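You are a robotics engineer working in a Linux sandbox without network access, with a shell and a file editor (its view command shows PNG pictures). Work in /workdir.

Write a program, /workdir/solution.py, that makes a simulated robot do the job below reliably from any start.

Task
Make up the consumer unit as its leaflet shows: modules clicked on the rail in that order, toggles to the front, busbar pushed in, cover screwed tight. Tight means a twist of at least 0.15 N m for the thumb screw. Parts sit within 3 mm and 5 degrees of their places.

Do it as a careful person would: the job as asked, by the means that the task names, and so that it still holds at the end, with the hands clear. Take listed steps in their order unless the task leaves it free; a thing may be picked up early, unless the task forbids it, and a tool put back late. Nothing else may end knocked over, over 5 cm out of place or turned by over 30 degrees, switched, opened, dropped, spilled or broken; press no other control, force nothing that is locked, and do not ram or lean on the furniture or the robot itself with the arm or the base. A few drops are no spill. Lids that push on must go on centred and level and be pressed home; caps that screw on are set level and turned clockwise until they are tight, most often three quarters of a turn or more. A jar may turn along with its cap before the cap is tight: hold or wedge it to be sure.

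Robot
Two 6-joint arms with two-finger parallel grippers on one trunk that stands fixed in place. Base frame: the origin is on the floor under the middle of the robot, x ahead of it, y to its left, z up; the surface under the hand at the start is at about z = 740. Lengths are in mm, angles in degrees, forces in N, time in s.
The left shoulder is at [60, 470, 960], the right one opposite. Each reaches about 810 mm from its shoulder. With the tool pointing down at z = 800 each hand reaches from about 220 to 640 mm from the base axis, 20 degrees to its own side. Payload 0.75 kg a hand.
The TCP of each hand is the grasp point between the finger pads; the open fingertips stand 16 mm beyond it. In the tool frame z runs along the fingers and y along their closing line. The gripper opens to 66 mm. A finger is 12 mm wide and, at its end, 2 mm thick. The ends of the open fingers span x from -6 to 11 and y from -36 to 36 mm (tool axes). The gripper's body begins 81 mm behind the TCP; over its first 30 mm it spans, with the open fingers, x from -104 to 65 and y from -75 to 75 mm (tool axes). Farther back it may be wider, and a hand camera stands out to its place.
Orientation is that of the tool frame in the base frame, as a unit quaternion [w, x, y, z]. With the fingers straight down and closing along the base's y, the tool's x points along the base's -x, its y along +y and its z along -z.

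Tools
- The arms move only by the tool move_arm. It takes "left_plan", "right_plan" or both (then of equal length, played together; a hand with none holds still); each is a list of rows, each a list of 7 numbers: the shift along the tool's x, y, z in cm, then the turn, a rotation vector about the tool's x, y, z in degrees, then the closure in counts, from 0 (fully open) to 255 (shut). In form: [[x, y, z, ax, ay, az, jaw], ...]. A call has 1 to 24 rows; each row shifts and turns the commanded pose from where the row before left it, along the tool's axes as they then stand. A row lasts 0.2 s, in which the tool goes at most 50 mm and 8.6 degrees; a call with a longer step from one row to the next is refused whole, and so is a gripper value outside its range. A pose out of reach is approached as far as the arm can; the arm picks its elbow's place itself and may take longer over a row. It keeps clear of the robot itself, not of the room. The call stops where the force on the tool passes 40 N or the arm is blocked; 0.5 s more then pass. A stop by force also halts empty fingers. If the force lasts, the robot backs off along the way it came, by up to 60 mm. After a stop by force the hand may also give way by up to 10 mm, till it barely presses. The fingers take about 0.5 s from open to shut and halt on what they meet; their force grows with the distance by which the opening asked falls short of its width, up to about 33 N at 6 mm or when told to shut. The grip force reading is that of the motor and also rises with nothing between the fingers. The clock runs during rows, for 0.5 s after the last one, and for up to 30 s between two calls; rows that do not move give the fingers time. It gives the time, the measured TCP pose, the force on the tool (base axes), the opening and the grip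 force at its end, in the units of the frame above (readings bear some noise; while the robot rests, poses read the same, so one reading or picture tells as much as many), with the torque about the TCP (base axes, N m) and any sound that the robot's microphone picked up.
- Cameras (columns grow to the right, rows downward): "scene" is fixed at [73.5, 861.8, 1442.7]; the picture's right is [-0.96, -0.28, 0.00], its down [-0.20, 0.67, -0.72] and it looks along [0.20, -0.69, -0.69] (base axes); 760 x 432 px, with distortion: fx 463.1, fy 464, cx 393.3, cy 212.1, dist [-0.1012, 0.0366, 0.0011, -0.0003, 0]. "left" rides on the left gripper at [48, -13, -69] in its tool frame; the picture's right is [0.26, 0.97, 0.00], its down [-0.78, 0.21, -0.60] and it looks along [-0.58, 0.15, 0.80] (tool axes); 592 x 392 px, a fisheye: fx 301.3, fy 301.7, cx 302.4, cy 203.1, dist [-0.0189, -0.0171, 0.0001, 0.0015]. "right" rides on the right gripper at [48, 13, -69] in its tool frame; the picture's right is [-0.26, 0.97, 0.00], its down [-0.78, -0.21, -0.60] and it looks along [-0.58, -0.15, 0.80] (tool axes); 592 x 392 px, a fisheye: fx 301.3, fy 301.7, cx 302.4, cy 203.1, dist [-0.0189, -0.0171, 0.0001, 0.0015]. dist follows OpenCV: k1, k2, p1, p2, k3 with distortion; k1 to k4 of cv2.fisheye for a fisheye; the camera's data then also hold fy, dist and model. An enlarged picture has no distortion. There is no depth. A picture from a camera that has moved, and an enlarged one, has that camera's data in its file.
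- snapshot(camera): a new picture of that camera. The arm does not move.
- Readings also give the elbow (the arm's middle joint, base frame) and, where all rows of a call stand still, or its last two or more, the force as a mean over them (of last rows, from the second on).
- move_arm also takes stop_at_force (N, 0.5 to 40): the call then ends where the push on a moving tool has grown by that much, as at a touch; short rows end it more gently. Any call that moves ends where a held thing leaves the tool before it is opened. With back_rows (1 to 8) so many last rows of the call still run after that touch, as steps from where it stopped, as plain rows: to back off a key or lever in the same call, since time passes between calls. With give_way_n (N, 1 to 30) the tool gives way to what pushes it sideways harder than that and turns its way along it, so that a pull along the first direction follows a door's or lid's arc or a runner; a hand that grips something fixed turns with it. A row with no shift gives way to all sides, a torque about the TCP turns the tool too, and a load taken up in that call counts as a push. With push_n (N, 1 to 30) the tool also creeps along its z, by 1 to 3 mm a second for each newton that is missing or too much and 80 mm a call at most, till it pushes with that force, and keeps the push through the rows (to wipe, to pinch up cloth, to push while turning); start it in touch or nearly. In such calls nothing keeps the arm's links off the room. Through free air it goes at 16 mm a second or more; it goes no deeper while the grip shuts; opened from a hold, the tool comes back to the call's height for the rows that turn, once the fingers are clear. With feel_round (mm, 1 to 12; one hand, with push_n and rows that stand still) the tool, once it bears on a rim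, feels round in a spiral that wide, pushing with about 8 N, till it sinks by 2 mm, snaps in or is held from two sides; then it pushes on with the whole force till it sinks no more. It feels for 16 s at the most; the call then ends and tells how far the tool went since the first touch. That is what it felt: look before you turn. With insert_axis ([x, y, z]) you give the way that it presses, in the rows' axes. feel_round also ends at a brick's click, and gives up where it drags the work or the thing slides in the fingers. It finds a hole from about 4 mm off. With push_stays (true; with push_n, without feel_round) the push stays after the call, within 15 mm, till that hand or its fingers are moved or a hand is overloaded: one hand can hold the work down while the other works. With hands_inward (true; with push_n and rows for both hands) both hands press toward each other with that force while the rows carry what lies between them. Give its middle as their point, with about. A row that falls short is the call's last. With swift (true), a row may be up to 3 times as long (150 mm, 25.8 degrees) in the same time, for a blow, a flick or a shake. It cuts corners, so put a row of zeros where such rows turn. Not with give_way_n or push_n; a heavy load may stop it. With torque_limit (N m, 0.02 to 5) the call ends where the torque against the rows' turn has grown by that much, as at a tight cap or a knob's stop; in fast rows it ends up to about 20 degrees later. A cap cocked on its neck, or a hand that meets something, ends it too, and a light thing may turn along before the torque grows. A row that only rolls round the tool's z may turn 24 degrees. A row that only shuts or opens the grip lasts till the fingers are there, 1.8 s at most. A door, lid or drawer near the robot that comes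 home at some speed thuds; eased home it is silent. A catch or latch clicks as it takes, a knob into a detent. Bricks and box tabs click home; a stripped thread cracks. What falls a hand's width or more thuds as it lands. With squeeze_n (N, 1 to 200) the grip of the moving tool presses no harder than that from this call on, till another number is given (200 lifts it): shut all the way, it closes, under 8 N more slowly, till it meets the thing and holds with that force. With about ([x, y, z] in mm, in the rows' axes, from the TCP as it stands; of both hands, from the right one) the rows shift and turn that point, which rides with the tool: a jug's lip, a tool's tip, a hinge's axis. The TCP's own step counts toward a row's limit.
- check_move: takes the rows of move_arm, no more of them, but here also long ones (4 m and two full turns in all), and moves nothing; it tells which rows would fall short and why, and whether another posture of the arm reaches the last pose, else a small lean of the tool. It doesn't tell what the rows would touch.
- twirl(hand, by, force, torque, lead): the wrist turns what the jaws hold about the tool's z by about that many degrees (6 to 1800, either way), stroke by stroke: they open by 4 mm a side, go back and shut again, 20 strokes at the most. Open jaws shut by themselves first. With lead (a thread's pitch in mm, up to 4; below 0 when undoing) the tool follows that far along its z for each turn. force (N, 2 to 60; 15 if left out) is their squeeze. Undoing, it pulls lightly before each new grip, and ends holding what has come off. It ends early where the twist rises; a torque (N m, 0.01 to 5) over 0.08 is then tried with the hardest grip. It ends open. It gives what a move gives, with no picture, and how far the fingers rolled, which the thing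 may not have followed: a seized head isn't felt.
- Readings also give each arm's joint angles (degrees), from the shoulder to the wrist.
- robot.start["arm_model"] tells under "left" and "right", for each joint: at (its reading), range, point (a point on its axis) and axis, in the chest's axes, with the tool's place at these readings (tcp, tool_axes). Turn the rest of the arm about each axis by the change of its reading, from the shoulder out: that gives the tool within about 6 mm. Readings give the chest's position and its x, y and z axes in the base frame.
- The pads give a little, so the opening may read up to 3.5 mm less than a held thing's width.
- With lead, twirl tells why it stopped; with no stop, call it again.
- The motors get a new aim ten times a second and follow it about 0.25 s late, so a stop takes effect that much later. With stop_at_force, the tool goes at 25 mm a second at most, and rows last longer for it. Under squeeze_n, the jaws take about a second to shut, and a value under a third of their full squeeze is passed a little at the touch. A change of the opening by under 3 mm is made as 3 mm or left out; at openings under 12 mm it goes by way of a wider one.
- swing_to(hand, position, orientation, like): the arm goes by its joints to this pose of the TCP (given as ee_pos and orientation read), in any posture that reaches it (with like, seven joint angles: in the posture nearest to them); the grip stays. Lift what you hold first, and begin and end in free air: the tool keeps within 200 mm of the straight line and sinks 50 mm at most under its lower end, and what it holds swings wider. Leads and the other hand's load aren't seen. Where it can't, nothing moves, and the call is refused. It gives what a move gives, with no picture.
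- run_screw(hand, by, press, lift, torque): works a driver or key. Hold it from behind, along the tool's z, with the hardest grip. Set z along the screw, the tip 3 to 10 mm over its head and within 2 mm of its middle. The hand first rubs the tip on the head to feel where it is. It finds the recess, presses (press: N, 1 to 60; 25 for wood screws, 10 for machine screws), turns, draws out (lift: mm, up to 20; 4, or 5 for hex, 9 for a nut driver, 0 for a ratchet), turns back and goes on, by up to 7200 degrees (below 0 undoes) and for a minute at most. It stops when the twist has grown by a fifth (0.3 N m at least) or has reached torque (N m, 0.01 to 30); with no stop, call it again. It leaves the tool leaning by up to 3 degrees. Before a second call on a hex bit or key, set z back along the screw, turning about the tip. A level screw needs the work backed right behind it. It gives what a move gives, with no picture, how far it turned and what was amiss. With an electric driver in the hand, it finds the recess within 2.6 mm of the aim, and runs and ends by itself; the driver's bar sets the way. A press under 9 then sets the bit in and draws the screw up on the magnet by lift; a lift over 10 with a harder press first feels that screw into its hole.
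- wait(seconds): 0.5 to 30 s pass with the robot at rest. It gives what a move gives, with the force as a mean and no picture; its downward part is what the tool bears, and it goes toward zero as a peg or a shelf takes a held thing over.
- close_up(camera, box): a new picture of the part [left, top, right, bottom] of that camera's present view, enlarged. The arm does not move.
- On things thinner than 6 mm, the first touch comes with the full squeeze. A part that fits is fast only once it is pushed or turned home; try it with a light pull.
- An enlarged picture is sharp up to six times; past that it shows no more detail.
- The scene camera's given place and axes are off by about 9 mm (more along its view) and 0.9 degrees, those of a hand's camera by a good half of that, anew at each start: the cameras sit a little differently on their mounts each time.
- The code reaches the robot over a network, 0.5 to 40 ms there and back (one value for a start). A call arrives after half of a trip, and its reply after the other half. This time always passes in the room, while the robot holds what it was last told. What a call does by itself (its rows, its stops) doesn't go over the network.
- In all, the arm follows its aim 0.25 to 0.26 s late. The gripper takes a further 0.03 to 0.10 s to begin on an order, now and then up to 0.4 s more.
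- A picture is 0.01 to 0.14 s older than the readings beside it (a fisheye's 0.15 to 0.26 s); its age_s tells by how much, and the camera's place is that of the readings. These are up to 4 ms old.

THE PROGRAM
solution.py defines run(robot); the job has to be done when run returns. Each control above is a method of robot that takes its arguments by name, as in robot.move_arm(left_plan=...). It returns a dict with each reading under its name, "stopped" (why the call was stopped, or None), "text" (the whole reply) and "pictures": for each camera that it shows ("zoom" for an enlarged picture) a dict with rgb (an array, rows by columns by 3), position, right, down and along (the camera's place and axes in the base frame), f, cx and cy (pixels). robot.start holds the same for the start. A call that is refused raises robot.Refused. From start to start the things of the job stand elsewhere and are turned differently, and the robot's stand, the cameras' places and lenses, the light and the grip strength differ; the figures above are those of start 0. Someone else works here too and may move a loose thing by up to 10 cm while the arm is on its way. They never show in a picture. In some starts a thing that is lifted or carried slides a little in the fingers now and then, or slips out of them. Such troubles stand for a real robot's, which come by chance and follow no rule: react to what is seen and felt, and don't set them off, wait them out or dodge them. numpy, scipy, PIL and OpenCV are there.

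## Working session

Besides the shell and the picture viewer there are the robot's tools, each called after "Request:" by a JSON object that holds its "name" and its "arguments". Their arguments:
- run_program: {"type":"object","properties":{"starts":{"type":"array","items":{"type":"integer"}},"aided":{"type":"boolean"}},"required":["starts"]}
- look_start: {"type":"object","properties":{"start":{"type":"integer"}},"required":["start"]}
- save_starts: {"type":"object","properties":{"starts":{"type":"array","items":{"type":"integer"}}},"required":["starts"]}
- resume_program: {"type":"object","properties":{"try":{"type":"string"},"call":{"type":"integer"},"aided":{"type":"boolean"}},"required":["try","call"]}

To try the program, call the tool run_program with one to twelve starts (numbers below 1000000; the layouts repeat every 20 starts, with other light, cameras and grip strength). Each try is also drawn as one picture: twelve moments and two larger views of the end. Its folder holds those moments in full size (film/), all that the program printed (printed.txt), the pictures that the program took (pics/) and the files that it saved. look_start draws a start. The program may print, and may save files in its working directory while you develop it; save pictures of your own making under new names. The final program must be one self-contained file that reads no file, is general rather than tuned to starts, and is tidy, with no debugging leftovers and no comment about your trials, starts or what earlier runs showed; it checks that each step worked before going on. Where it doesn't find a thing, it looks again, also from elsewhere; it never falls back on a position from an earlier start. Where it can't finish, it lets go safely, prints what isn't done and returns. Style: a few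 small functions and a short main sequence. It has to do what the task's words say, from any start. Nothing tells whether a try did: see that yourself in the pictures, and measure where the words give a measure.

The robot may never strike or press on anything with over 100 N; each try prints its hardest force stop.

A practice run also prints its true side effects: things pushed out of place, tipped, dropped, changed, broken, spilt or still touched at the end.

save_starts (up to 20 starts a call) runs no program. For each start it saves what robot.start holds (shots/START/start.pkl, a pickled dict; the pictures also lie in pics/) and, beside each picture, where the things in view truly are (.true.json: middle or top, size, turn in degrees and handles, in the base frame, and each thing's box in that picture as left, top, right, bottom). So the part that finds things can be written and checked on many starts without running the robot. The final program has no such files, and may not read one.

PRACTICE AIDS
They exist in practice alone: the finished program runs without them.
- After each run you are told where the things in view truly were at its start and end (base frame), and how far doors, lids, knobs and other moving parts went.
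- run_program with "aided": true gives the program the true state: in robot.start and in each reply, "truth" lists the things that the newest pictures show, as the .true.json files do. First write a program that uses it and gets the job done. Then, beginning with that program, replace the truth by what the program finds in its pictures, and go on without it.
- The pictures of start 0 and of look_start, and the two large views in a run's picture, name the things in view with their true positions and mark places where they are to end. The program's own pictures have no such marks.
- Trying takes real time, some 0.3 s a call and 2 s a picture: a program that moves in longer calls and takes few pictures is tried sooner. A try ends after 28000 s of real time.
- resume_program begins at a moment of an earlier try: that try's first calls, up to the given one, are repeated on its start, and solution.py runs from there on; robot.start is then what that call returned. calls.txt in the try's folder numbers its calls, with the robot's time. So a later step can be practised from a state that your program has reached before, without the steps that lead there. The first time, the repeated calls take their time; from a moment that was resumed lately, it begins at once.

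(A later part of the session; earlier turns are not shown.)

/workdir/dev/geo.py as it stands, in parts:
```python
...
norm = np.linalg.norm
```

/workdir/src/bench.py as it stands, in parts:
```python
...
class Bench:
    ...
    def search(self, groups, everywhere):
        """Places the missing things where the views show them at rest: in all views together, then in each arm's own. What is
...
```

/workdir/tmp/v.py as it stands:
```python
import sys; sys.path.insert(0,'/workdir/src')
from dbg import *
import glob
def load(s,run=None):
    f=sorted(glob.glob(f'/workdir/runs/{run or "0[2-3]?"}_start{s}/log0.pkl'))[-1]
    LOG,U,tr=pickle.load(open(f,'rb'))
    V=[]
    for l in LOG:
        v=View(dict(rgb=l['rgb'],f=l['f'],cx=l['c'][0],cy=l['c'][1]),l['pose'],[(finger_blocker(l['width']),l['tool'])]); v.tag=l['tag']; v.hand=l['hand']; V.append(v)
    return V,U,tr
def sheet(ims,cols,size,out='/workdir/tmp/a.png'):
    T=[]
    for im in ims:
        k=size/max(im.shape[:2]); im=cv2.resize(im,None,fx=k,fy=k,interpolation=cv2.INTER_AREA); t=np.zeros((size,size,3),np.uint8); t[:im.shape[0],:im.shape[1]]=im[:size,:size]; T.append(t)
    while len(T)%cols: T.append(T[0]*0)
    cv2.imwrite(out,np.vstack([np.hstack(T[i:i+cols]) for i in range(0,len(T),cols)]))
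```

View /workdir/tmp/a.png

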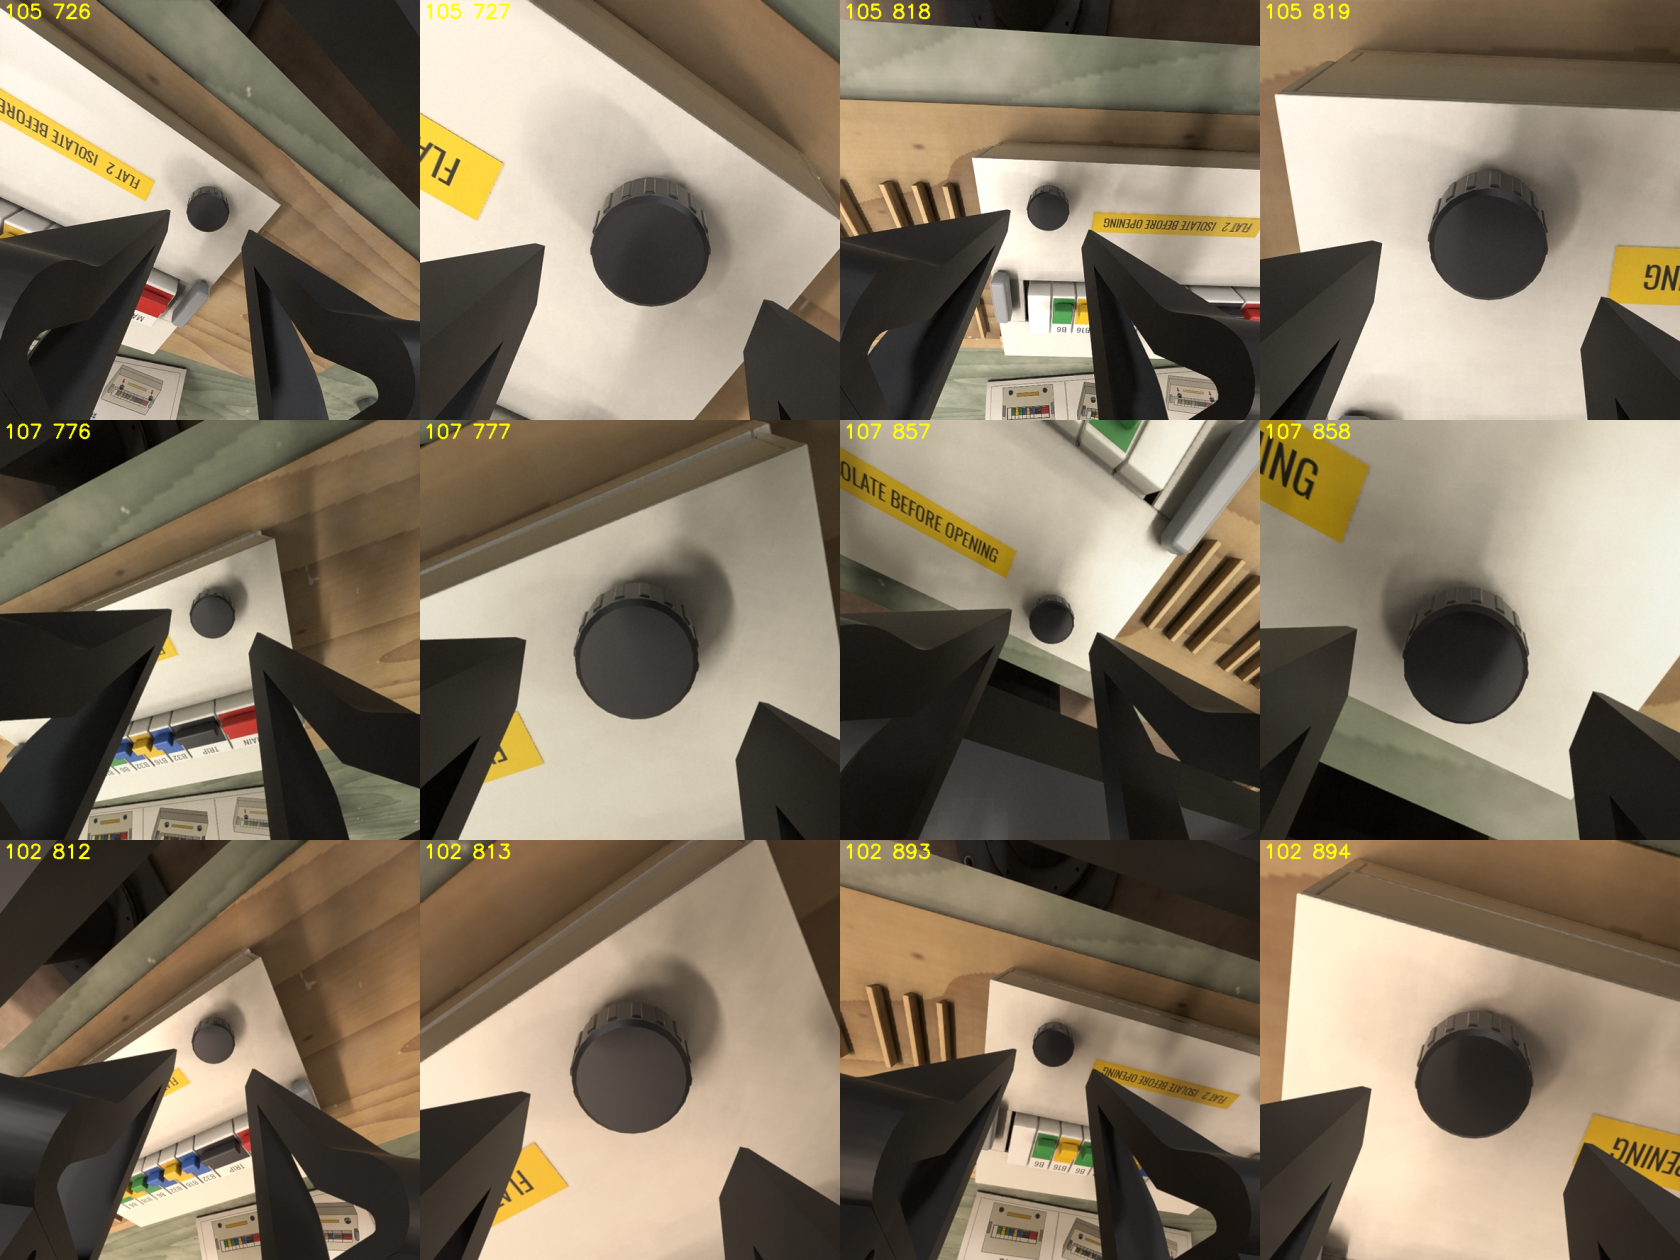

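```bash
cd /workdir/tmp; cat > seq.py <<'E'
import sys,glob,json
d='/workdir/runs/'+sys.argv[1]
F=sorted(glob.glob(d+'/pics/*_zoom.json'),key=lambda f:int(f.split('/')[-1].split('_')[0]))
C=[l.split() for l in open(d+'/calls.txt')]; K=[c for c in C if c[3]=='close_up']; assert len(F)==len(K)
a,b=(map(float,sys.argv[2:4])) if len(sys.argv)>2 else (0,1e9); last=0
for c,f in zip(K,F):
    j=json.load(open(f))
    if a<=float(c[1])<=b: print(c[0],c[1],'+%d'%(int(c[0])-last),f.split('/')[-1][:3],[round(v) for v in j['position']],round(j['f']),end=' | ')
    last=int(c[0])
E
python3 seq.py 042_start102 | fold -w 240; ls ../runs/042_start102/pics | grep -v zoom
```

```text
3 4.5 +3 003 [275, 134, 1106] 449 | 5 5.8 +2 006 [275, 134, 1107] 449 | 7 7.6 +2 008 [347, 180, 1079] 364 | 9 12.1 +2 011 [427, 98, 1053] 467 | 11 16.5 +2 013 [262, 271, 1065] 514 | 13 20.2 +2 016 [326, 272, 1033] 425 | 15 23.9 +2 018 [242,
 232, 1048] 509 | 17 27.2 +2 021 [423, 217, 1036] 390 | 20 33.1 +3 025 [228, -369, 1121] 449 | 22 34.5 +2 027 [228, -369, 1121] 449 | 24 38.5 +2 030 [356, -33, 1099] 551 | 26 43.2 +2 032 [213, 106, 1028] 338 | 28 46.4 +2 035 [333, 6, 1016] 
429 | 30 51.9 +2 038 [305, -38, 1064] 588 | 32 54.5 +2 040 [375, -128, 1012] 604 | 34 57.6 +2 043 [388, -327, 1108] 364 | 36 59.7 +2 045 [315, -186, 1078] 364 | 38 62.1 +2 047 [410, -176, 1095] 364 | 40 64.2 +2 050 [288, -86, 1097] 364 | 43
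 71.5 +3 054 [325, 478, 1134] 364 | 45 74.5 +2 057 [432, 405, 1135] 364 | 47 76.8 +2 059 [454, 206, 1109] 364 | 49 79.4 +2 061 [471, 62, 1079] 364 | 51 95.1 +2 064 [452, -7, 932] 527 | 53 96.3 +2 066 [450, -23, 912] 524 | 59 103.3 +6 073 [4
56, -18, 986] 396 | 68 120.8 +9 084 [421, 446, 925] 526 | 70 122.3 +2 087 [420, 447, 906] 520 | 75 128.7 +5 092 [416, 447, 980] 406 | 78 135.2 +3 096 [366, 209, 979] 309 | 80 137.7 +2 098 [366, 206, 921] 309 | 83 141.8 +3 102 [365, 213, 904
] 309 | 96 167.3 +13 117 [295, -110, 917] 522 | 98 168.9 +2 119 [297, -104, 908] 501 | 103 175.2 +5 125 [297, -108, 976] 379 | 112 199.4 +9 136 [329, -11, 916] 484 | 114 200.9 +2 138 [327, -13, 905] 520 | 119 207.3 +5 144 [326, -13, 975] 41
8 | 121 212.2 +2 146 [363, 170, 984] 309 | 123 214.8 +2 148 [366, 172, 921] 309 | 126 218.4 +3 152 [366, 177, 905] 309 | 139 244.4 +13 167 [430, -163, 919] 538 | 141 245.8 +2 169 [434, -164, 908] 536 | 146 251.9 +5 174 [434, -164, 979] 414 
| 156 276.7 +10 186 [327, -12, 921] 539 | 158 278.2 +2 188 [326, -12, 907] 556 | 162 284.0 +4 192 [328, -13, 982] 452 | 164 288.8 +2 195 [364, 143, 983] 309 | 166 291.3 +2 197 [367, 146, 922] 309 | 169 295.3 +3 200 [368, 151, 907] 309 | 178
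 315.5 +9 210 [431, -261, 920] 544 | 180 316.9 +2 212 [433, -258, 908] 527 | 185 323.2 +5 217 [435, -260, 980] 418 | 195 348.2 +10 229 [330, -10, 916] 506 | 197 349.7 +2 231 [325, -14, 905] 556 | 203 357.4 +6 237 [327, -12, 982] 447 | 205 3
62.5 +2 239 [363, 127, 987] 309 | 207 365.1 +2 241 [365, 129, 926] 309 | 210 369.1 +3 245 [366, 134, 910] 309 | 219 390.8 +9 255 [301, -219, 922] 553 | 221 392.2 +2 257 [298, -219, 905] 539 | 229 401.3 +8 265 [301, -217, 984] 427 | 239 425.
7 +10 276 [325, -11, 918] 531 | 241 427.1 +2 278 [325, -14, 906] 552 | 249 436.1 +8 287 [325, -15, 981] 428 | 251 441.0 +2 289 [364, 108, 981] 309 | 253 443.5 +2 291 [366, 113, 920] 309 | 256 447.1 +3 294 [367, 116, 904] 309 | 266 469.3 +10
 305 [432, -115, 920] 548 | 268 470.8 +2 307 [430, -112, 906] 524 | 275 478.7 +7 314 [432, -113, 984] 427 | 285 503.0 +10 325 [327, -10, 916] 510 | 287 504.5 +2 327 [326, -14, 907] 551 | 292 511.2 +5 333 [326, -13, 977] 442 | 294 516.0 +2 3
35 [365, 90, 982] 309 | 296 518.6 +2 337 [368, 92, 919] 309 | 299 522.6 +3 340 [367, 97, 903] 309 | 309 538.7 +10 351 [322, -47, 920] 535 | 311 540.1 +2 353 [320, -50, 906] 565 | 318 548.2 +7 360 [321, -51, 983] 443 | 320 551.3 +2 362 [362,
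 72, 990] 309 | 322 553.8 +2 364 [367, 73, 925] 309 | 325 557.9 +3 367 [365, 79, 910] 309 | 334 580.5 +9 377 [298, -166, 921] 543 | 336 581.9 +2 379 [298, -166, 907] 532 | 341 588.2 +5 384 [298, -167, 979] 415 | 350 611.8 +9 394 [325, -9, 9
17] 519 | 352 613.3 +2 396 [324, -12, 907] 559 | 357 620.0 +5 401 [324, -12, 978] 435 | 359 624.7 +2 403 [367, 55, 980] 309 | 361 627.2 +2 405 [367, 58, 919] 309 | 364 630.9 +3 409 [367, 61, 903] 309 | 376 657.4 +12 421 [431, -213, 920] 563
 | 378 658.7 +2 423 [433, -214, 908] 572 | 386 667.5 +8 432 [434, -212, 982] 459 | 396 691.8 +10 442 [328, -11, 915] 541 | 398 693.1 +2 444 [327, -16, 902] 571 | 403 699.4 +5 449 [324, -14, 973] 492 | 405 704.0 +2 452 [364, 35, 990] 309 | 4
07 706.5 +2 454 [365, 38, 920] 309 | 410 710.6 +3 457 [365, 42, 903] 309 | 424 738.6 +14 471 [470, 288, 924] 602 | 426 741.4 +2 474 [469, 247, 865] 508 | 436 752.6 +10 484 [471, 246, 869] 508 | 448 765.9 +12 496 [466, 288, 928] 613 | 450 76
9.5 +2 498 [458, 314, 866] 473 | 455 775.6 +5 503 [458, 316, 941] 393 | 457 778.4 +2 505 [277, 215, 942] 309 | 459 782.9 +2 508 [272, 214, 906] 309 | 461 787.4 +2 510 [273, 215, 884] 309 | 465 793.1 +4 514 [275, 214, 871] 309 | 470 804.4 +5
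 519 [287, 171, 912] 309 | 476 817.1 +6 525 [286, 172, 912] 309 | 479 827.3 +3 529 [254, 566, 922] 193 | 481 830.1 +2 531 [300, 570, 902] 284 | 486 836.4 +5 536 [299, 569, 984] 264 | 488 840.0 +2 538 [292, 290, 981] 138 | 490 843.9 +2 540 [
294, 291, 956] 138 | 492 847.6 +2 542 [293, 291, 935] 138 | 495 851.9 +3 545 [293, 293, 926] 138 | 502 862.2 +7 552 [294, 292, 912] 138 | 509 872.1 +7 560 [296, 291, 938] 138 | 511 875.9 +2 562 [245, 108, 945] 309 | 512 876.0 +1 563 [245, 1
08, 945] 775 | 514 879.2 +2 565 [439, 121, 920] 819 | 516 881.4 +2 567 [440, 119, 880] 857 | 521 887.4 +5 572 [438, 121, 946] 911 | 523 892.0 +2 574 [232, 127, 957] 309 | 524 892.0 +1 575 [232, 127, 957] 902 | 526 893.8 +2 577 [232, 126, 93
1] 309 | 527 893.8 +1 578 [232, 126, 931] 902 | 536 906.9 +9 587 [235, 126, 933] 309 | 537 906.9 +1 588 [235, 126, 933] 902 | 545 920.2 +8 597 [232, 128, 930] 309 | 546 920.2 +1 598 [232, 128, 930] 897 | 556 932.4 +10 608 [234, 130, 939] 30
9 | 557 932.9 +1 609 [234, 130, 939] 867 | 585 975.1 +28 638 [242, 272, 947] 309 | 586 975.2 +1 639 [242, 272, 947] 766 | 588 978.4 +2 641 [412, 103, 907] 803 | 590 981.0 +2 643 [425, 86, 864] 836 | 596 987.8 +6 649 [422, 88, 935] 896 | 598
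 992.1 +2 651 [216, 299, 942] 309 | 599 992.1 +1 652 [216, 299, 942] 905 | 601 994.3 +2 654 [216, 299, 923] 309 | 602 994.3 +1 655 [216, 299, 923] 902 | 610 1007.5 +8 663 [218, 299, 923] 309 | 611 1007.5 +1 664 [218, 299, 923] 902 | 617 101
8.9 +6 671 [213, 307, 914] 309 | 618 1018.9 +1 672 [213, 307, 914] 898 | 625 1030.4 +7 679 [224, 292, 939] 309 | 626 1030.5 +1 680 [224, 292, 939] 870 | 653 1074.5 +27 708 [224, 294, 938] 309 | 654 1074.6 +1 709 [224, 294, 938] 872 | 755 12
22.8 +101 812 [226, 295, 937] 309 | 756 1222.9 +1 813 [226, 295, 937] 863 | 758 1225.7 +2 815 [233, 134, 938] 309 | 759 1226.2 +1 816 [233, 134, 938] 858 | 834 1338.2 +75 893 [214, 91, 939] 309 | 835 1338.2 +1 894 [214, 91, 939] 866 | 000_left.json
000_left.png
000_right.json
000_right.png
000_scene.json
000_scene.png
```

```bash
cd /workdir/tmp; cat > shw.py <<'E'
from v import *
d=sys.argv[1]; ims=[]
for k in sys.argv[2:]:
    im=cv2.imread(f'/workdir/runs/{d}/pics/{int(k):03d}_zoom.png'); cv2.putText(im,k,(5,25),0,.9,(0,255,255),2); ims.append(im)
sheet(ims,3 if len(ims)<7 else 4,540 if len(ims)<7 else 420)
E
python3 shw.py 042_start102 471 474 484 496 498 503; sed -n 424,450p ../runs/042_start102/calls.txt | tr '\n' ';'
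```

```text
424 738.6 s close_up;425 741.4 s move_arm;426 741.4 s close_up;427 743.0 s move_arm;428 743.9 s move_arm;429 744.9 s move_arm;430 745.8 s move_arm;431 746.7 s move_arm;432 748.0 s move_arm;433 749.7 s move_arm;434 751.5 s move_arm;435 752.6 s move_arm;436 752.6 s close_up;437 754.6 s move_arm;438 755.5 s move_arm;439 756.5 s move_arm;440 757.4 s move_arm;441 758.3 s move_arm;442 759.0 s move_arm;443 759.9 s move_arm;444 760.9 s move_arm;445 762.2 s move_arm;446 764.1 s move_arm;447 765.9 s move_arm;448 765.9 s close_up;449 769.5 s move_arm;450 769.5 s close_up;
```

View /workdir/tmp/a.png

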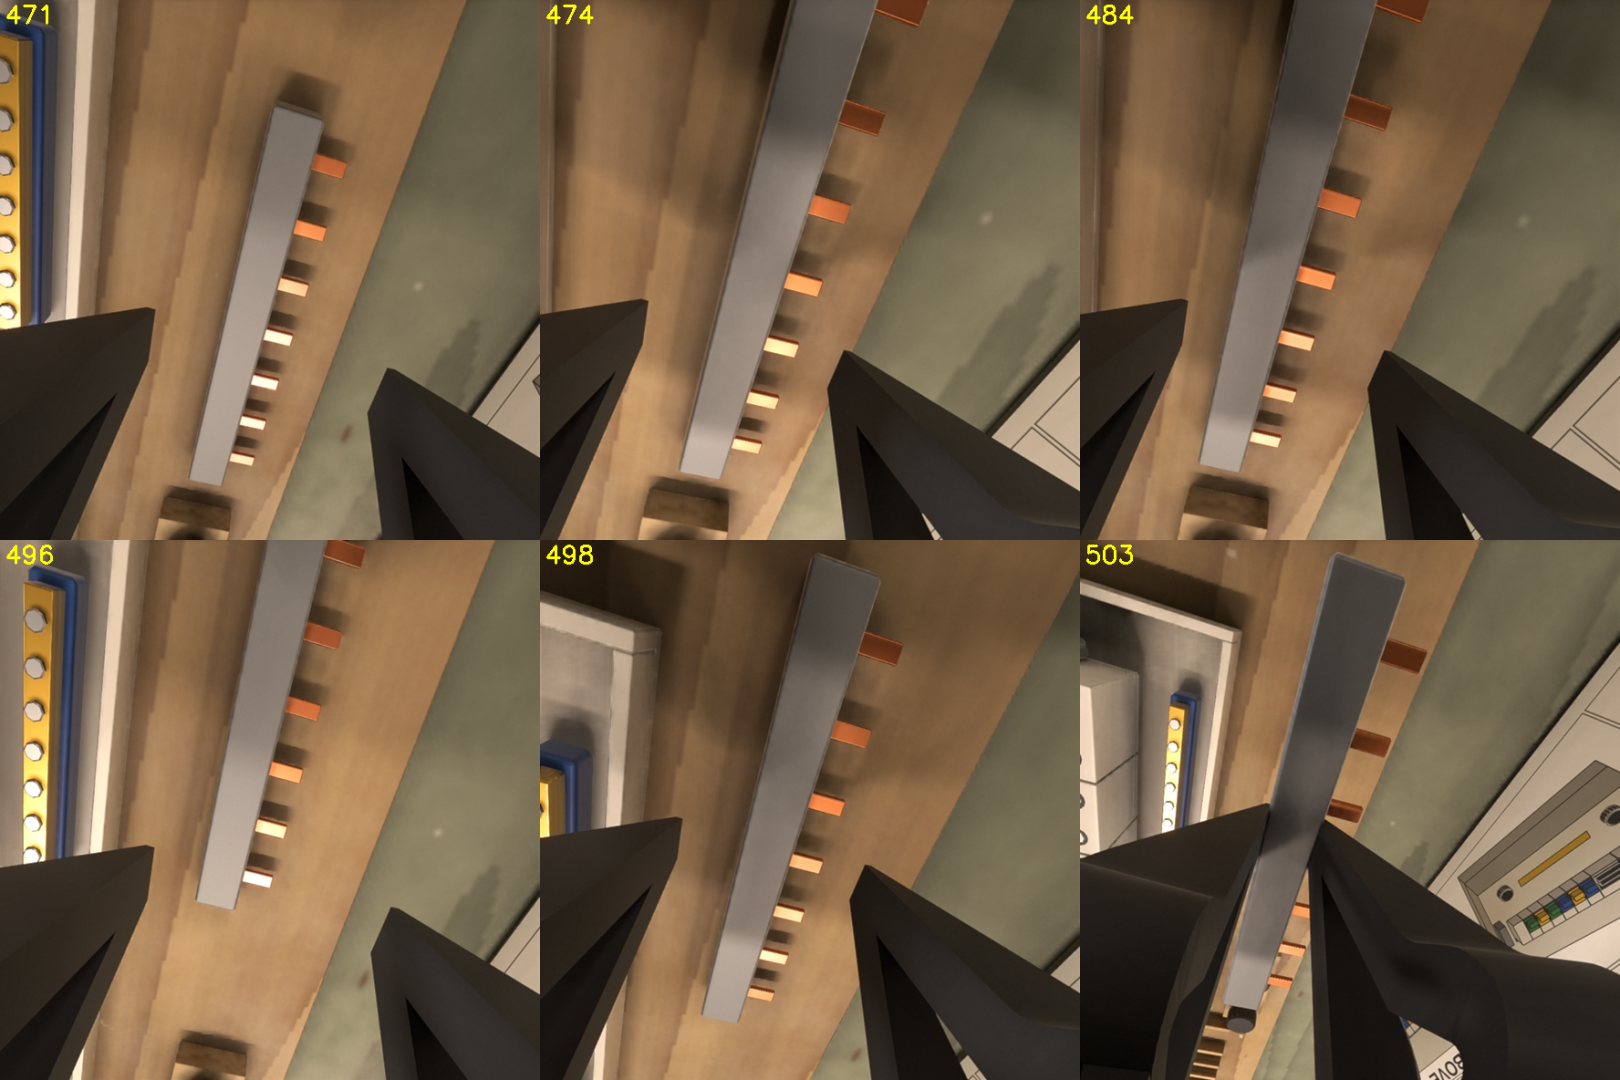

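```bash
cd /workdir/tmp; python3 seq.py 042_start101 60 1000 | fold -w 240; echo; echo; python3 seq.py 042_start110 60 700 | fold -w 240
```

```text
34 61.0 +2 043 [375, -180, 1079] 364 | 36 63.5 +2 046 [304, -68, 1112] 364 | 38 65.9 +2 048 [397, -44, 1114] 364 | 41 72.2 +3 052 [368, 570, 1089] 364 | 43 74.2 +2 054 [386, 494, 1136] 364 | 45 76.6 +2 057 [433, 325, 1073] 364 | 47 78.7 +2 
059 [402, 189, 1078] 364 | 49 81.3 +2 061 [350, 95, 1089] 364 | 51 97.1 +2 064 [475, 32, 924] 538 | 53 98.7 +2 066 [475, 34, 907] 543 | 60 107.1 +7 074 [474, 34, 981] 434 | 62 111.5 +2 077 [387, 300, 984] 309 | 64 114.2 +2 079 [387, 303, 92
4] 309 | 67 118.0 +3 083 [388, 304, 907] 309 | 76 140.0 +9 094 [316, -124, 919] 547 | 78 141.5 +2 097 [318, -119, 908] 533 | 83 148.0 +5 102 [317, -119, 982] 418 | 94 174.4 +11 116 [186, -36, 880] 718 | 96 177.6 +2 118 [226, -76, 832] 450 |
 101 184.1 +5 124 [223, -74, 903] 421 | 111 208.2 +10 136 [301, -39, 903] 546 | 113 210.1 +2 138 [322, -39, 884] 462 | 120 218.5 +7 146 [319, -39, 959] 396 | 129 236.0 +9 156 [469, 600, 923] 535 | 131 237.6 +2 158 [470, 600, 907] 531 | 137 
245.5 +6 165 [469, 600, 975] 432 | 140 252.2 +3 168 [384, 265, 983] 309 | 142 254.8 +2 170 [388, 264, 924] 309 | 145 258.9 +3 174 [387, 271, 907] 309 | 152 272.1 +7 182 [473, -23, 939] 570 | 154 273.6 +2 184 [474, -39, 918] 585 | 159 280.0 
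+5 189 [473, -36, 991] 451 | 169 300.4 +10 200 [448, 460, 926] 568 | 171 302.0 +2 202 [447, 461, 907] 576 | 176 308.4 +5 208 [447, 460, 978] 461 | 178 314.9 +2 210 [386, 240, 984] 309 | 180 317.5 +2 212 [389, 238, 928] 309 | 183 321.6 +3 21
6 [388, 243, 910] 309 | 195 346.2 +12 229 [451, -164, 927] 552 | 197 347.8 +2 231 [452, -162, 910] 533 | 202 354.3 +5 236 [451, -163, 982] 418 | 212 378.6 +10 247 [212, -58, 916] 526 | 214 380.1 +2 250 [215, -62, 905] 568 | 219 386.6 +5 255
 [213, -61, 977] 459 | 221 392.3 +2 257 [386, 219, 980] 309 | 223 394.7 +2 259 [388, 218, 925] 309 | 226 399.7 +3 262 [387, 223, 908] 309 | 233 413.5 +7 270 [206, 42, 924] 555 | 235 415.0 +2 272 [204, 39, 907] 573 | 243 424.2 +8 280 [204, 3
9, 985] 468 | 245 429.8 +2 283 [387, 202, 989] 309 | 247 432.4 +2 285 [388, 206, 928] 309 | 250 436.5 +3 288 [386, 210, 910] 309 | 257 449.4 +7 295 [475, 28, 936] 560 | 259 450.6 +2 297 [475, 12, 922] 599 | 264 457.5 +5 303 [473, 16, 990] 4
38 | 273 475.1 +9 312 [447, 459, 926] 565 | 275 476.6 +2 314 [445, 460, 907] 571 | 280 483.2 +5 320 [445, 460, 977] 463 | 283 490.3 +3 323 [386, 185, 984] 309 | 285 492.9 +2 325 [389, 184, 924] 309 | 288 496.8 +3 328 [388, 191, 910] 309 | 2
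95 510.2 +7 336 [340, 47, 924] 552 | 297 511.7 +2 338 [339, 45, 908] 575 | 302 518.1 +5 343 [339, 45, 979] 466 | 304 520.8 +2 345 [387, 166, 986] 309 | 306 523.4 +2 347 [388, 167, 925] 309 | 309 529.2 +3 350 [388, 172, 906] 309 | 317 543.5 
+8 359 [340, -75, 927] 570 | 319 544.9 +2 361 [339, -77, 908] 574 | 326 553.2 +7 368 [340, -76, 989] 479 | 328 557.3 +2 370 [387, 146, 990] 309 | 330 559.7 +2 372 [388, 148, 929] 309 | 333 565.3 +3 376 [387, 153, 914] 309 | 342 587.4 +9 385
 [451, -120, 923] 573 | 344 588.8 +2 387 [451, -117, 910] 566 | 349 595.4 +5 393 [448, -116, 989] 468 | 360 619.3 +11 404 [216, 46, 916] 559 | 362 620.7 +2 406 [216, 38, 906] 601 | 367 627.1 +5 412 [215, 41, 980] 496 | 369 631.2 +2 414 [383
, 130, 984] 309 | 371 634.1 +2 416 [387, 132, 923] 309 | 374 640.0 +3 419 [388, 136, 906] 309 | 387 665.9 +13 433 [503, 411, 924] 600 | 389 668.4 +2 435 [501, 371, 865] 478 | 395 675.6 +6 441 [502, 370, 939] 404 | 397 678.7 +2 443 [298, 293
, 943] 309 | 399 682.9 +2 445 [297, 290, 905] 309 | 401 687.2 +2 447 [295, 291, 882] 309 | 404 692.1 +3 450 [294, 290, 871] 309 | 409 703.1 +5 456 [306, 266, 914] 309 | 416 717.0 +7 463 [306, 267, 911] 309 | 419 727.4 +3 466 [283, 661, 919]
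 192 | 421 730.2 +2 468 [329, 665, 902] 278 | 426 736.6 +5 474 [325, 664, 972] 252 | 431 744.3 +5 479 [317, 382, 984] 138 | 433 748.3 +2 481 [318, 383, 947] 138 | 435 752.2 +2 483 [316, 383, 928] 138 | 437 755.6 +2 485 [316, 385, 919] 138 |
 441 763.0 +4 489 [315, 385, 902] 138 | 448 772.5 +7 496 [319, 388, 927] 138 | 450 775.5 +2 499 [265, 201, 945] 309 | 451 776.0 +1 500 [265, 201, 945] 770 | 453 779.5 +2 502 [460, 156, 922] 812 | 455 781.8 +2 504 [459, 155, 879] 871 | 460 7
88.0 +5 509 [460, 155, 948] 909 | 462 792.2 +2 511 [248, 212, 948] 309 | 463 792.2 +1 512 [248, 212, 948] 910 | 465 794.6 +2 514 [248, 211, 928] 309 | 466 794.7 +1 515 [248, 211, 928] 910 | 475 806.1 +9 524 [249, 216, 939] 309 | 476 806.2 +
1 525 [249, 216, 939] 859 | 492 834.3 +16 542 [266, 357, 946] 309 | 493 834.4 +1 543 [266, 357, 946] 751 | 495 837.5 +2 545 [456, 208, 921] 829 | 497 839.7 +2 547 [458, 205, 879] 872 | 502 846.0 +5 552 [458, 204, 946] 907 | 504 850.0 +2 554
 [244, 373, 947] 309 | 505 850.0 +1 555 [244, 373, 947] 907 | 507 852.1 +2 557 [244, 372, 926] 309 | 508 852.1 +1 558 [244, 372, 926] 907 | 517 864.0 +9 568 [241, 369, 939] 309 | 518 864.1 +1 569 [241, 369, 939] 867 | 540 901.0 +22 591 [239
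, 370, 937] 309 | 541 901.1 +1 592 [239, 370, 937] 876 | 

42 63.2 +2 052 [412, -35, 1085] 364 | 45 70.1 +3 056 [337, 437, 1081] 364 | 47 72.0 +2 058 [367, 338, 1134] 364 | 49 74.1 +2 060 [405, 186, 1119] 364 | 51 97.2 +2 063 [448, -51, 933] 447 | 53 98.8 +2 065 [444, -67, 914] 454 | 61 107.6 +8 07
4 [446, -68, 991] 280 | 70 126.0 +9 086 [422, 466, 924] 453 | 72 127.6 +2 088 [420, 466, 905] 431 | 77 133.9 +5 094 [420, 466, 977] 306 | 80 140.6 +3 097 [362, 163, 981] 309 | 82 143.1 +2 100 [362, 162, 926] 309 | 85 146.9 +3 103 [362, 168,
 908] 309 | 96 172.2 +11 116 [290, -258, 922] 549 | 98 173.6 +2 118 [289, -255, 908] 542 | 103 179.9 +5 124 [290, -260, 981] 429 | 113 199.7 +10 136 [302, -258, 944] 617 | 115 202.0 +2 138 [288, -263, 882] 443 | 123 216.5 +8 147 [408, -283,
 904] 654 | 125 219.3 +2 150 [372, -282, 851] 453 | 131 226.5 +6 156 [376, -284, 926] 400 | 140 246.2 +9 167 [466, -416, 942] 780 | 142 249.6 +2 169 [395, -375, 869] 515 | 148 256.8 +6 175 [396, -378, 948] 372 | 158 281.7 +10 187 [272, -56,
 899] 461 | 160 283.7 +2 189 [295, -56, 880] 366 | 167 292.0 +7 197 [293, -57, 955] 280 | 175 307.7 +8 206 [443, 303, 920] 443 | 177 309.2 +2 208 [443, 304, 906] 431 | 182 315.6 +5 213 [439, 306, 975] 301 | 184 321.3 +2 215 [362, 124, 986] 
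309 | 186 323.9 +2 218 [360, 126, 922] 309 | 189 328.0 +3 221 [362, 132, 908] 309 | 199 348.6 +10 232 [423, -211, 919] 556 | 201 350.1 +2 234 [426, -205, 907] 536 | 208 358.2 +7 241 [424, -209, 978] 429 | 219 383.9 +11 254 [286, -56, 893] 4
49 | 221 385.4 +2 256 [304, -59, 882] 411 | 226 391.7 +5 261 [300, -60, 957] 320 | 234 407.6 +8 270 [451, 284, 922] 477 | 236 409.0 +2 272 [449, 284, 904] 452 | 241 415.5 +5 277 [449, 282, 974] 329 | 243 421.0 +2 279 [359, 100, 982] 309 | 2
45 423.4 +2 281 [362, 95, 923] 309 | 248 427.6 +3 285 [362, 105, 906] 309 | 260 453.4 +12 298 [424, -305, 922] 556 | 262 454.8 +2 300 [424, -301, 907] 530 | 267 461.1 +5 305 [426, -307, 981] 428 | 278 487.2 +11 317 [291, -55, 897] 454 | 280
 488.7 +2 319 [304, -57, 882] 412 | 285 495.0 +5 324 [302, -55, 956] 325 | 293 510.4 +8 333 [454, 286, 921] 466 | 295 511.9 +2 335 [449, 284, 905] 452 | 301 519.1 +6 341 [448, 285, 978] 333 | 303 524.7 +2 343 [363, 80, 984] 309 | 305 527.2 
+2 345 [362, 78, 922] 309 | 308 531.4 +3 348 [360, 87, 909] 309 | 315 544.3 +7 356 [187, -64, 922] 471 | 317 545.8 +2 358 [186, -59, 901] 447 | 325 554.8 +8 366 [186, -57, 980] 344 | 327 558.9 +2 368 [359, 61, 993] 309 | 329 561.4 +2 370 [3
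59, 65, 925] 309 | 332 565.4 +3 374 [361, 70, 910] 309 | 341 585.8 +9 383 [424, -158, 922] 548 | 343 587.2 +2 385 [424, -158, 906] 539 | 349 594.5 +6 391 [424, -159, 981] 432 | 361 620.5 +12 404 [187, -73, 909] 404 | 363 621.9 +2 406 [184, 
-78, 903] 461 | 369 629.1 +6 412 [186, -79, 980] 335 | 371 633.3 +2 415 [360, 46, 986] 309 | 373 635.9 +2 417 [358, 46, 924] 309 | 376 640.0 +3 420 [360, 52, 908] 309 | 383 652.3 +7 427 [312, -93, 922] 459 | 385 653.7 +2 429 [311, -97, 913]
 512 | 391 661.3 +6 435 [314, -93, 983] 337 | 393 664.7 +2 437 [358, 24, 988] 309 | 395 667.3 +2 440 [360, 26, 922] 309 | 398 671.3 +3 443 [359, 31, 905] 309 | 410 698.0 +12 455 [292, -208, 925] 557 | 412 699.5 +2 457 [290, -206, 907] 538 |
 
```

```bash
cd /workdir/tmp; sed -n 419,432p ../runs/042_start101/calls.txt | tr '\n' ';'; echo; sed -n 111,132p ../runs/042_start110/calls.txt | tr '\n' ';'; python3 shw.py 042_start110 124 136 138 147 150 156 167 169 175 187 189 197
```

```text
419 727.4 s close_up;420 730.2 s move_arm;421 730.2 s close_up;422 731.9 s move_arm;423 732.9 s move_arm;424 734.2 s move_arm;425 736.5 s move_arm;426 736.6 s close_up;427 739.6 s move_arm;428 740.5 s move_arm;429 741.9 s move_arm;430 744.3 s move_arm;431 744.3 s close_up;432 748.3 s move_arm;
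111 196.1 s move_arm;112 199.7 s move_arm;113 199.7 s close_up;114 202.0 s move_arm;115 202.0 s close_up;116 203.5 s move_arm;117 204.4 s move_arm;118 205.3 s move_arm;119 206.4 s move_arm;120 208.2 s move_arm;121 214.2 s move_arm;122 216.5 s move_arm;123 216.5 s close_up;124 219.3 s move_arm;125 219.3 s close_up;126 221.1 s move_arm;127 222.0 s move_arm;128 222.9 s move_arm;129 224.2 s move_arm;130 226.5 s move_arm;131 226.5 s close_up;132 230.0 s move_arm;
```

View /workdir/tmp/a.png

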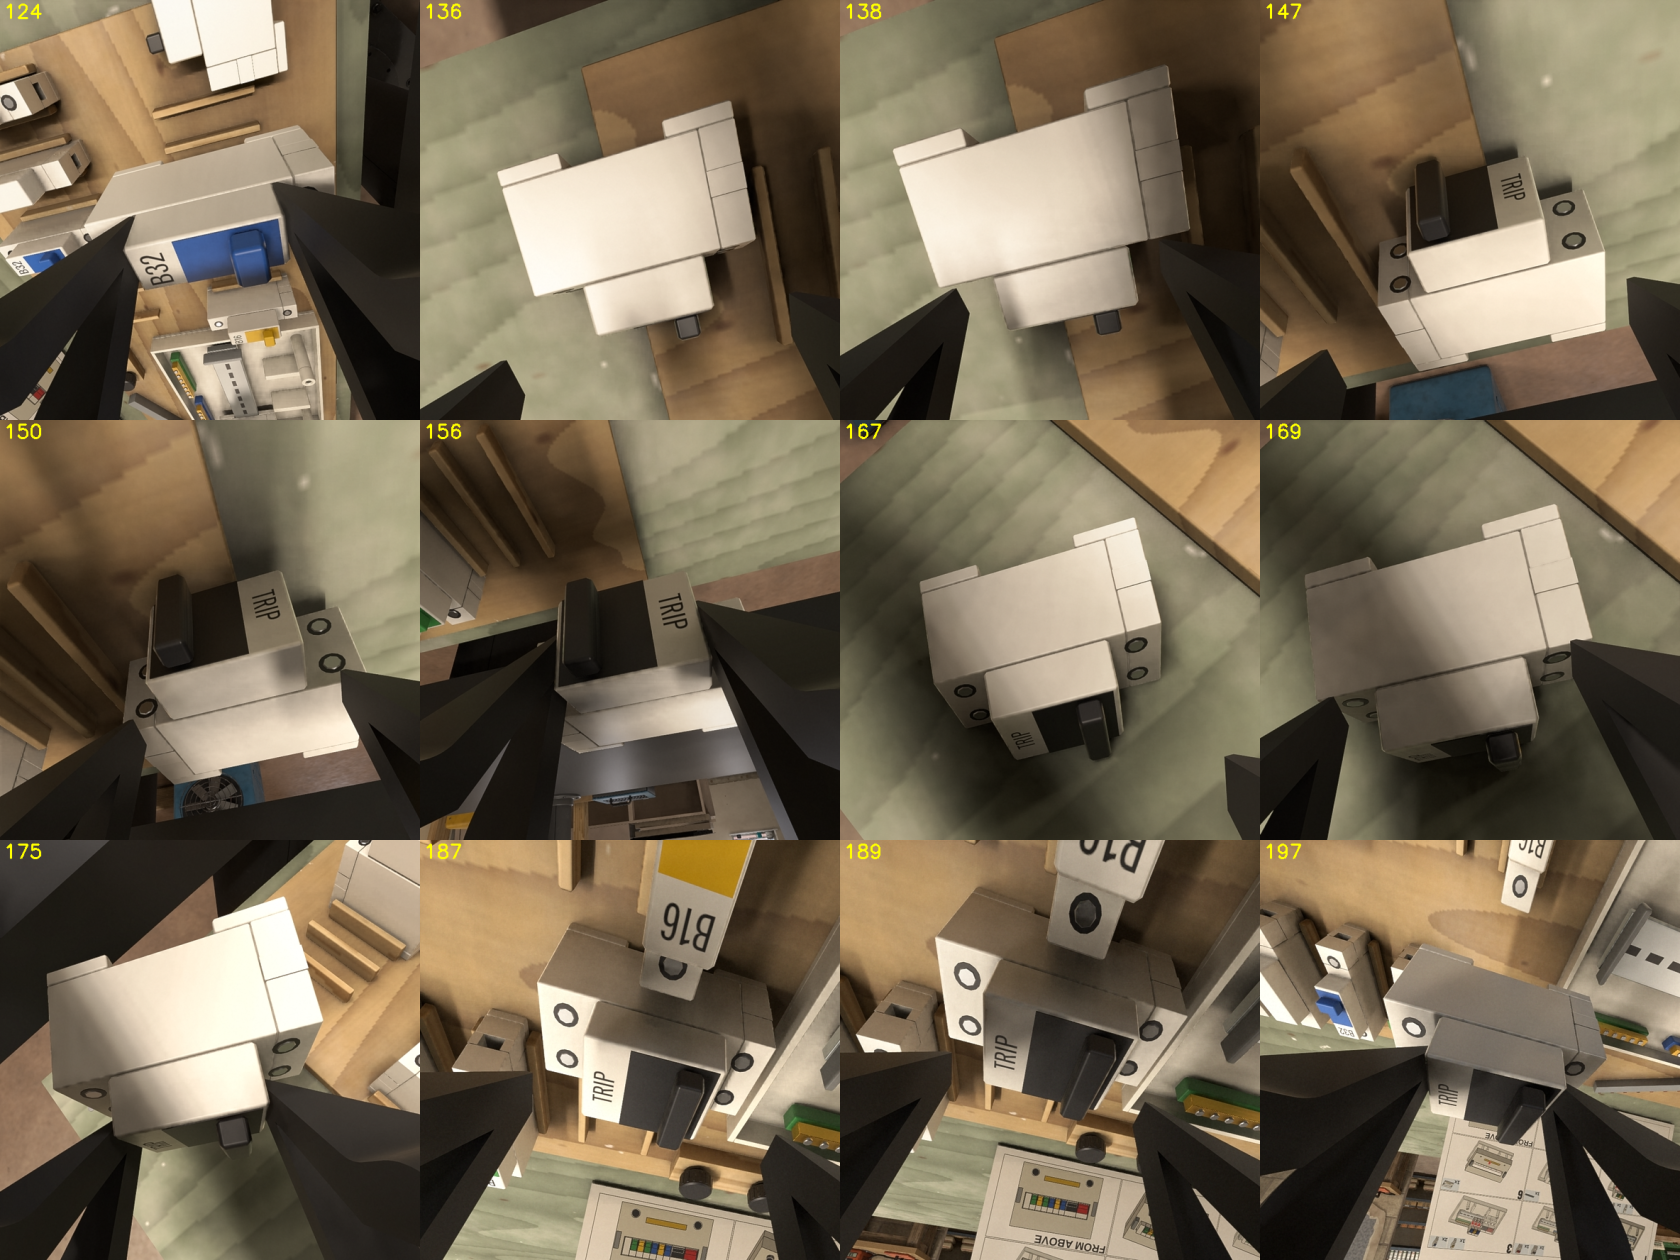

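```bash
cd /workdir/tmp; python3 shw.py 042_start101 466 468 474 479 481 483; cat ../runs/042_start101/pics/{474,479}_zoom.json; grep -h -E "'left_plan': (1[0-9]|2[0-4])\}" ../runs/039_start41/calls.log | awk '{print}' | python3 -c "
import sys,re,numpy as np
F=[np.linalg.norm(eval(re.search(r'F (\[.*?\])',l).group(1))) for l in sys.stdin]; print(np.percentile(F,[50,90,100]))"; grep -h "force on the tool" ../runs/03[4-9]_start*/dev.log | cut -c1-130
```

```text
{"position": [324.6, 664.3, 972.0], "right": [-0.2561, 0.9666, 0.0136], "down": [0.7727, 0.1963, 0.6036], "along": [0.5808, 0.1651, -0.7972], "f": 252.4, "cx": 395.8, "cy": 345.3, "age_s": 0.242}{"position": [317.1, 381.8, 983.5], "right": [-0.2466, 0.9687, -0.0298], "down": [0.7631, 0.2131, 0.6101], "along": [0.5973, 0.1277, -0.7917], "f": 138.0, "cx": 295.8, "cy": 295.8, "age_s": 0.25}[ 8.84816365 17.16804347 26.53789743]
TROUBLE the left arm was stopped: stopped in row 2 (left hand): the force on the tool passed its limit at 63 N (the readings are f
TROUBLE the left arm was stopped: stopped in row 2 (left hand): the force on the tool passed its limit at 49 N (the readings are f
TROUBLE the right arm was stopped: stopped in row 10 (right hand): the force on the tool passed its limit at 46 N (the readings ar
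TROUBLE the right arm was stopped: stopped in row 8 (right hand): the force on the tool passed its limit at 58 N (the readings are
TROUBLE the right arm was stopped: stopped in row 8 (right hand): the force on the tool passed its limit at 57 N (the readings are
TROUBLE the right arm was stopped: stopped in row 8 (right hand): the force on the tool passed its limit at 46 N (the readings are
TROUBLE the right arm was stopped: stopped in row 8 (right hand): the force on the tool passed its limit at 48 N (the readings are
TROUBLE the right arm was stopped: stopped in row 8 (right hand): the force on the tool passed its limit at 53 N (the readings are
TROUBLE the right arm was stopped: stopped in row 8 (right hand): the force on the tool passed its limit at 48 N (the readings are
TROUBLE the left arm was stopped: stopped in row 10 (left hand): the force on the tool passed its limit at 40 N (the readings are 
TROUBLE the right arm was stopped: stopped in row 2 (right hand): the force on the tool passed its limit at 40 N (the readings are
TROUBLE the left arm was stopped: stopped in row 2 (left hand): the force on the tool passed its limit at 40 N (the readings are f
TROUBLE the left arm was stopped: stopped in row 8 (left hand): the force on the tool passed its limit at 40 N (the readings are f
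TROUBLE the right arm was stopped: stopped in row 4 (right hand): the force on the tool passed its limit at 40 N (the readings are
TROUBLE the left arm was stopped: stopped in row 8 (left hand): the force on the tool passed its limit at 40 N (the readings are f
TROUBLE the left arm was stopped: stopped in row 5 (left hand): the force on the tool passed its limit at 40 N (the readings are f
TROUBLE the left arm was stopped: stopped in row 2 (left hand): the force on the tool passed its limit at 40 N (the readings are f
TROUBLE the left arm was stopped: stopped in row 3 (left hand): the force on the tool passed its limit at 40 N (the readings are f
TROUBLE the left arm was stopped: stopped in row 8 (left hand): the force on the tool passed its limit at 40 N (the readings are f
```

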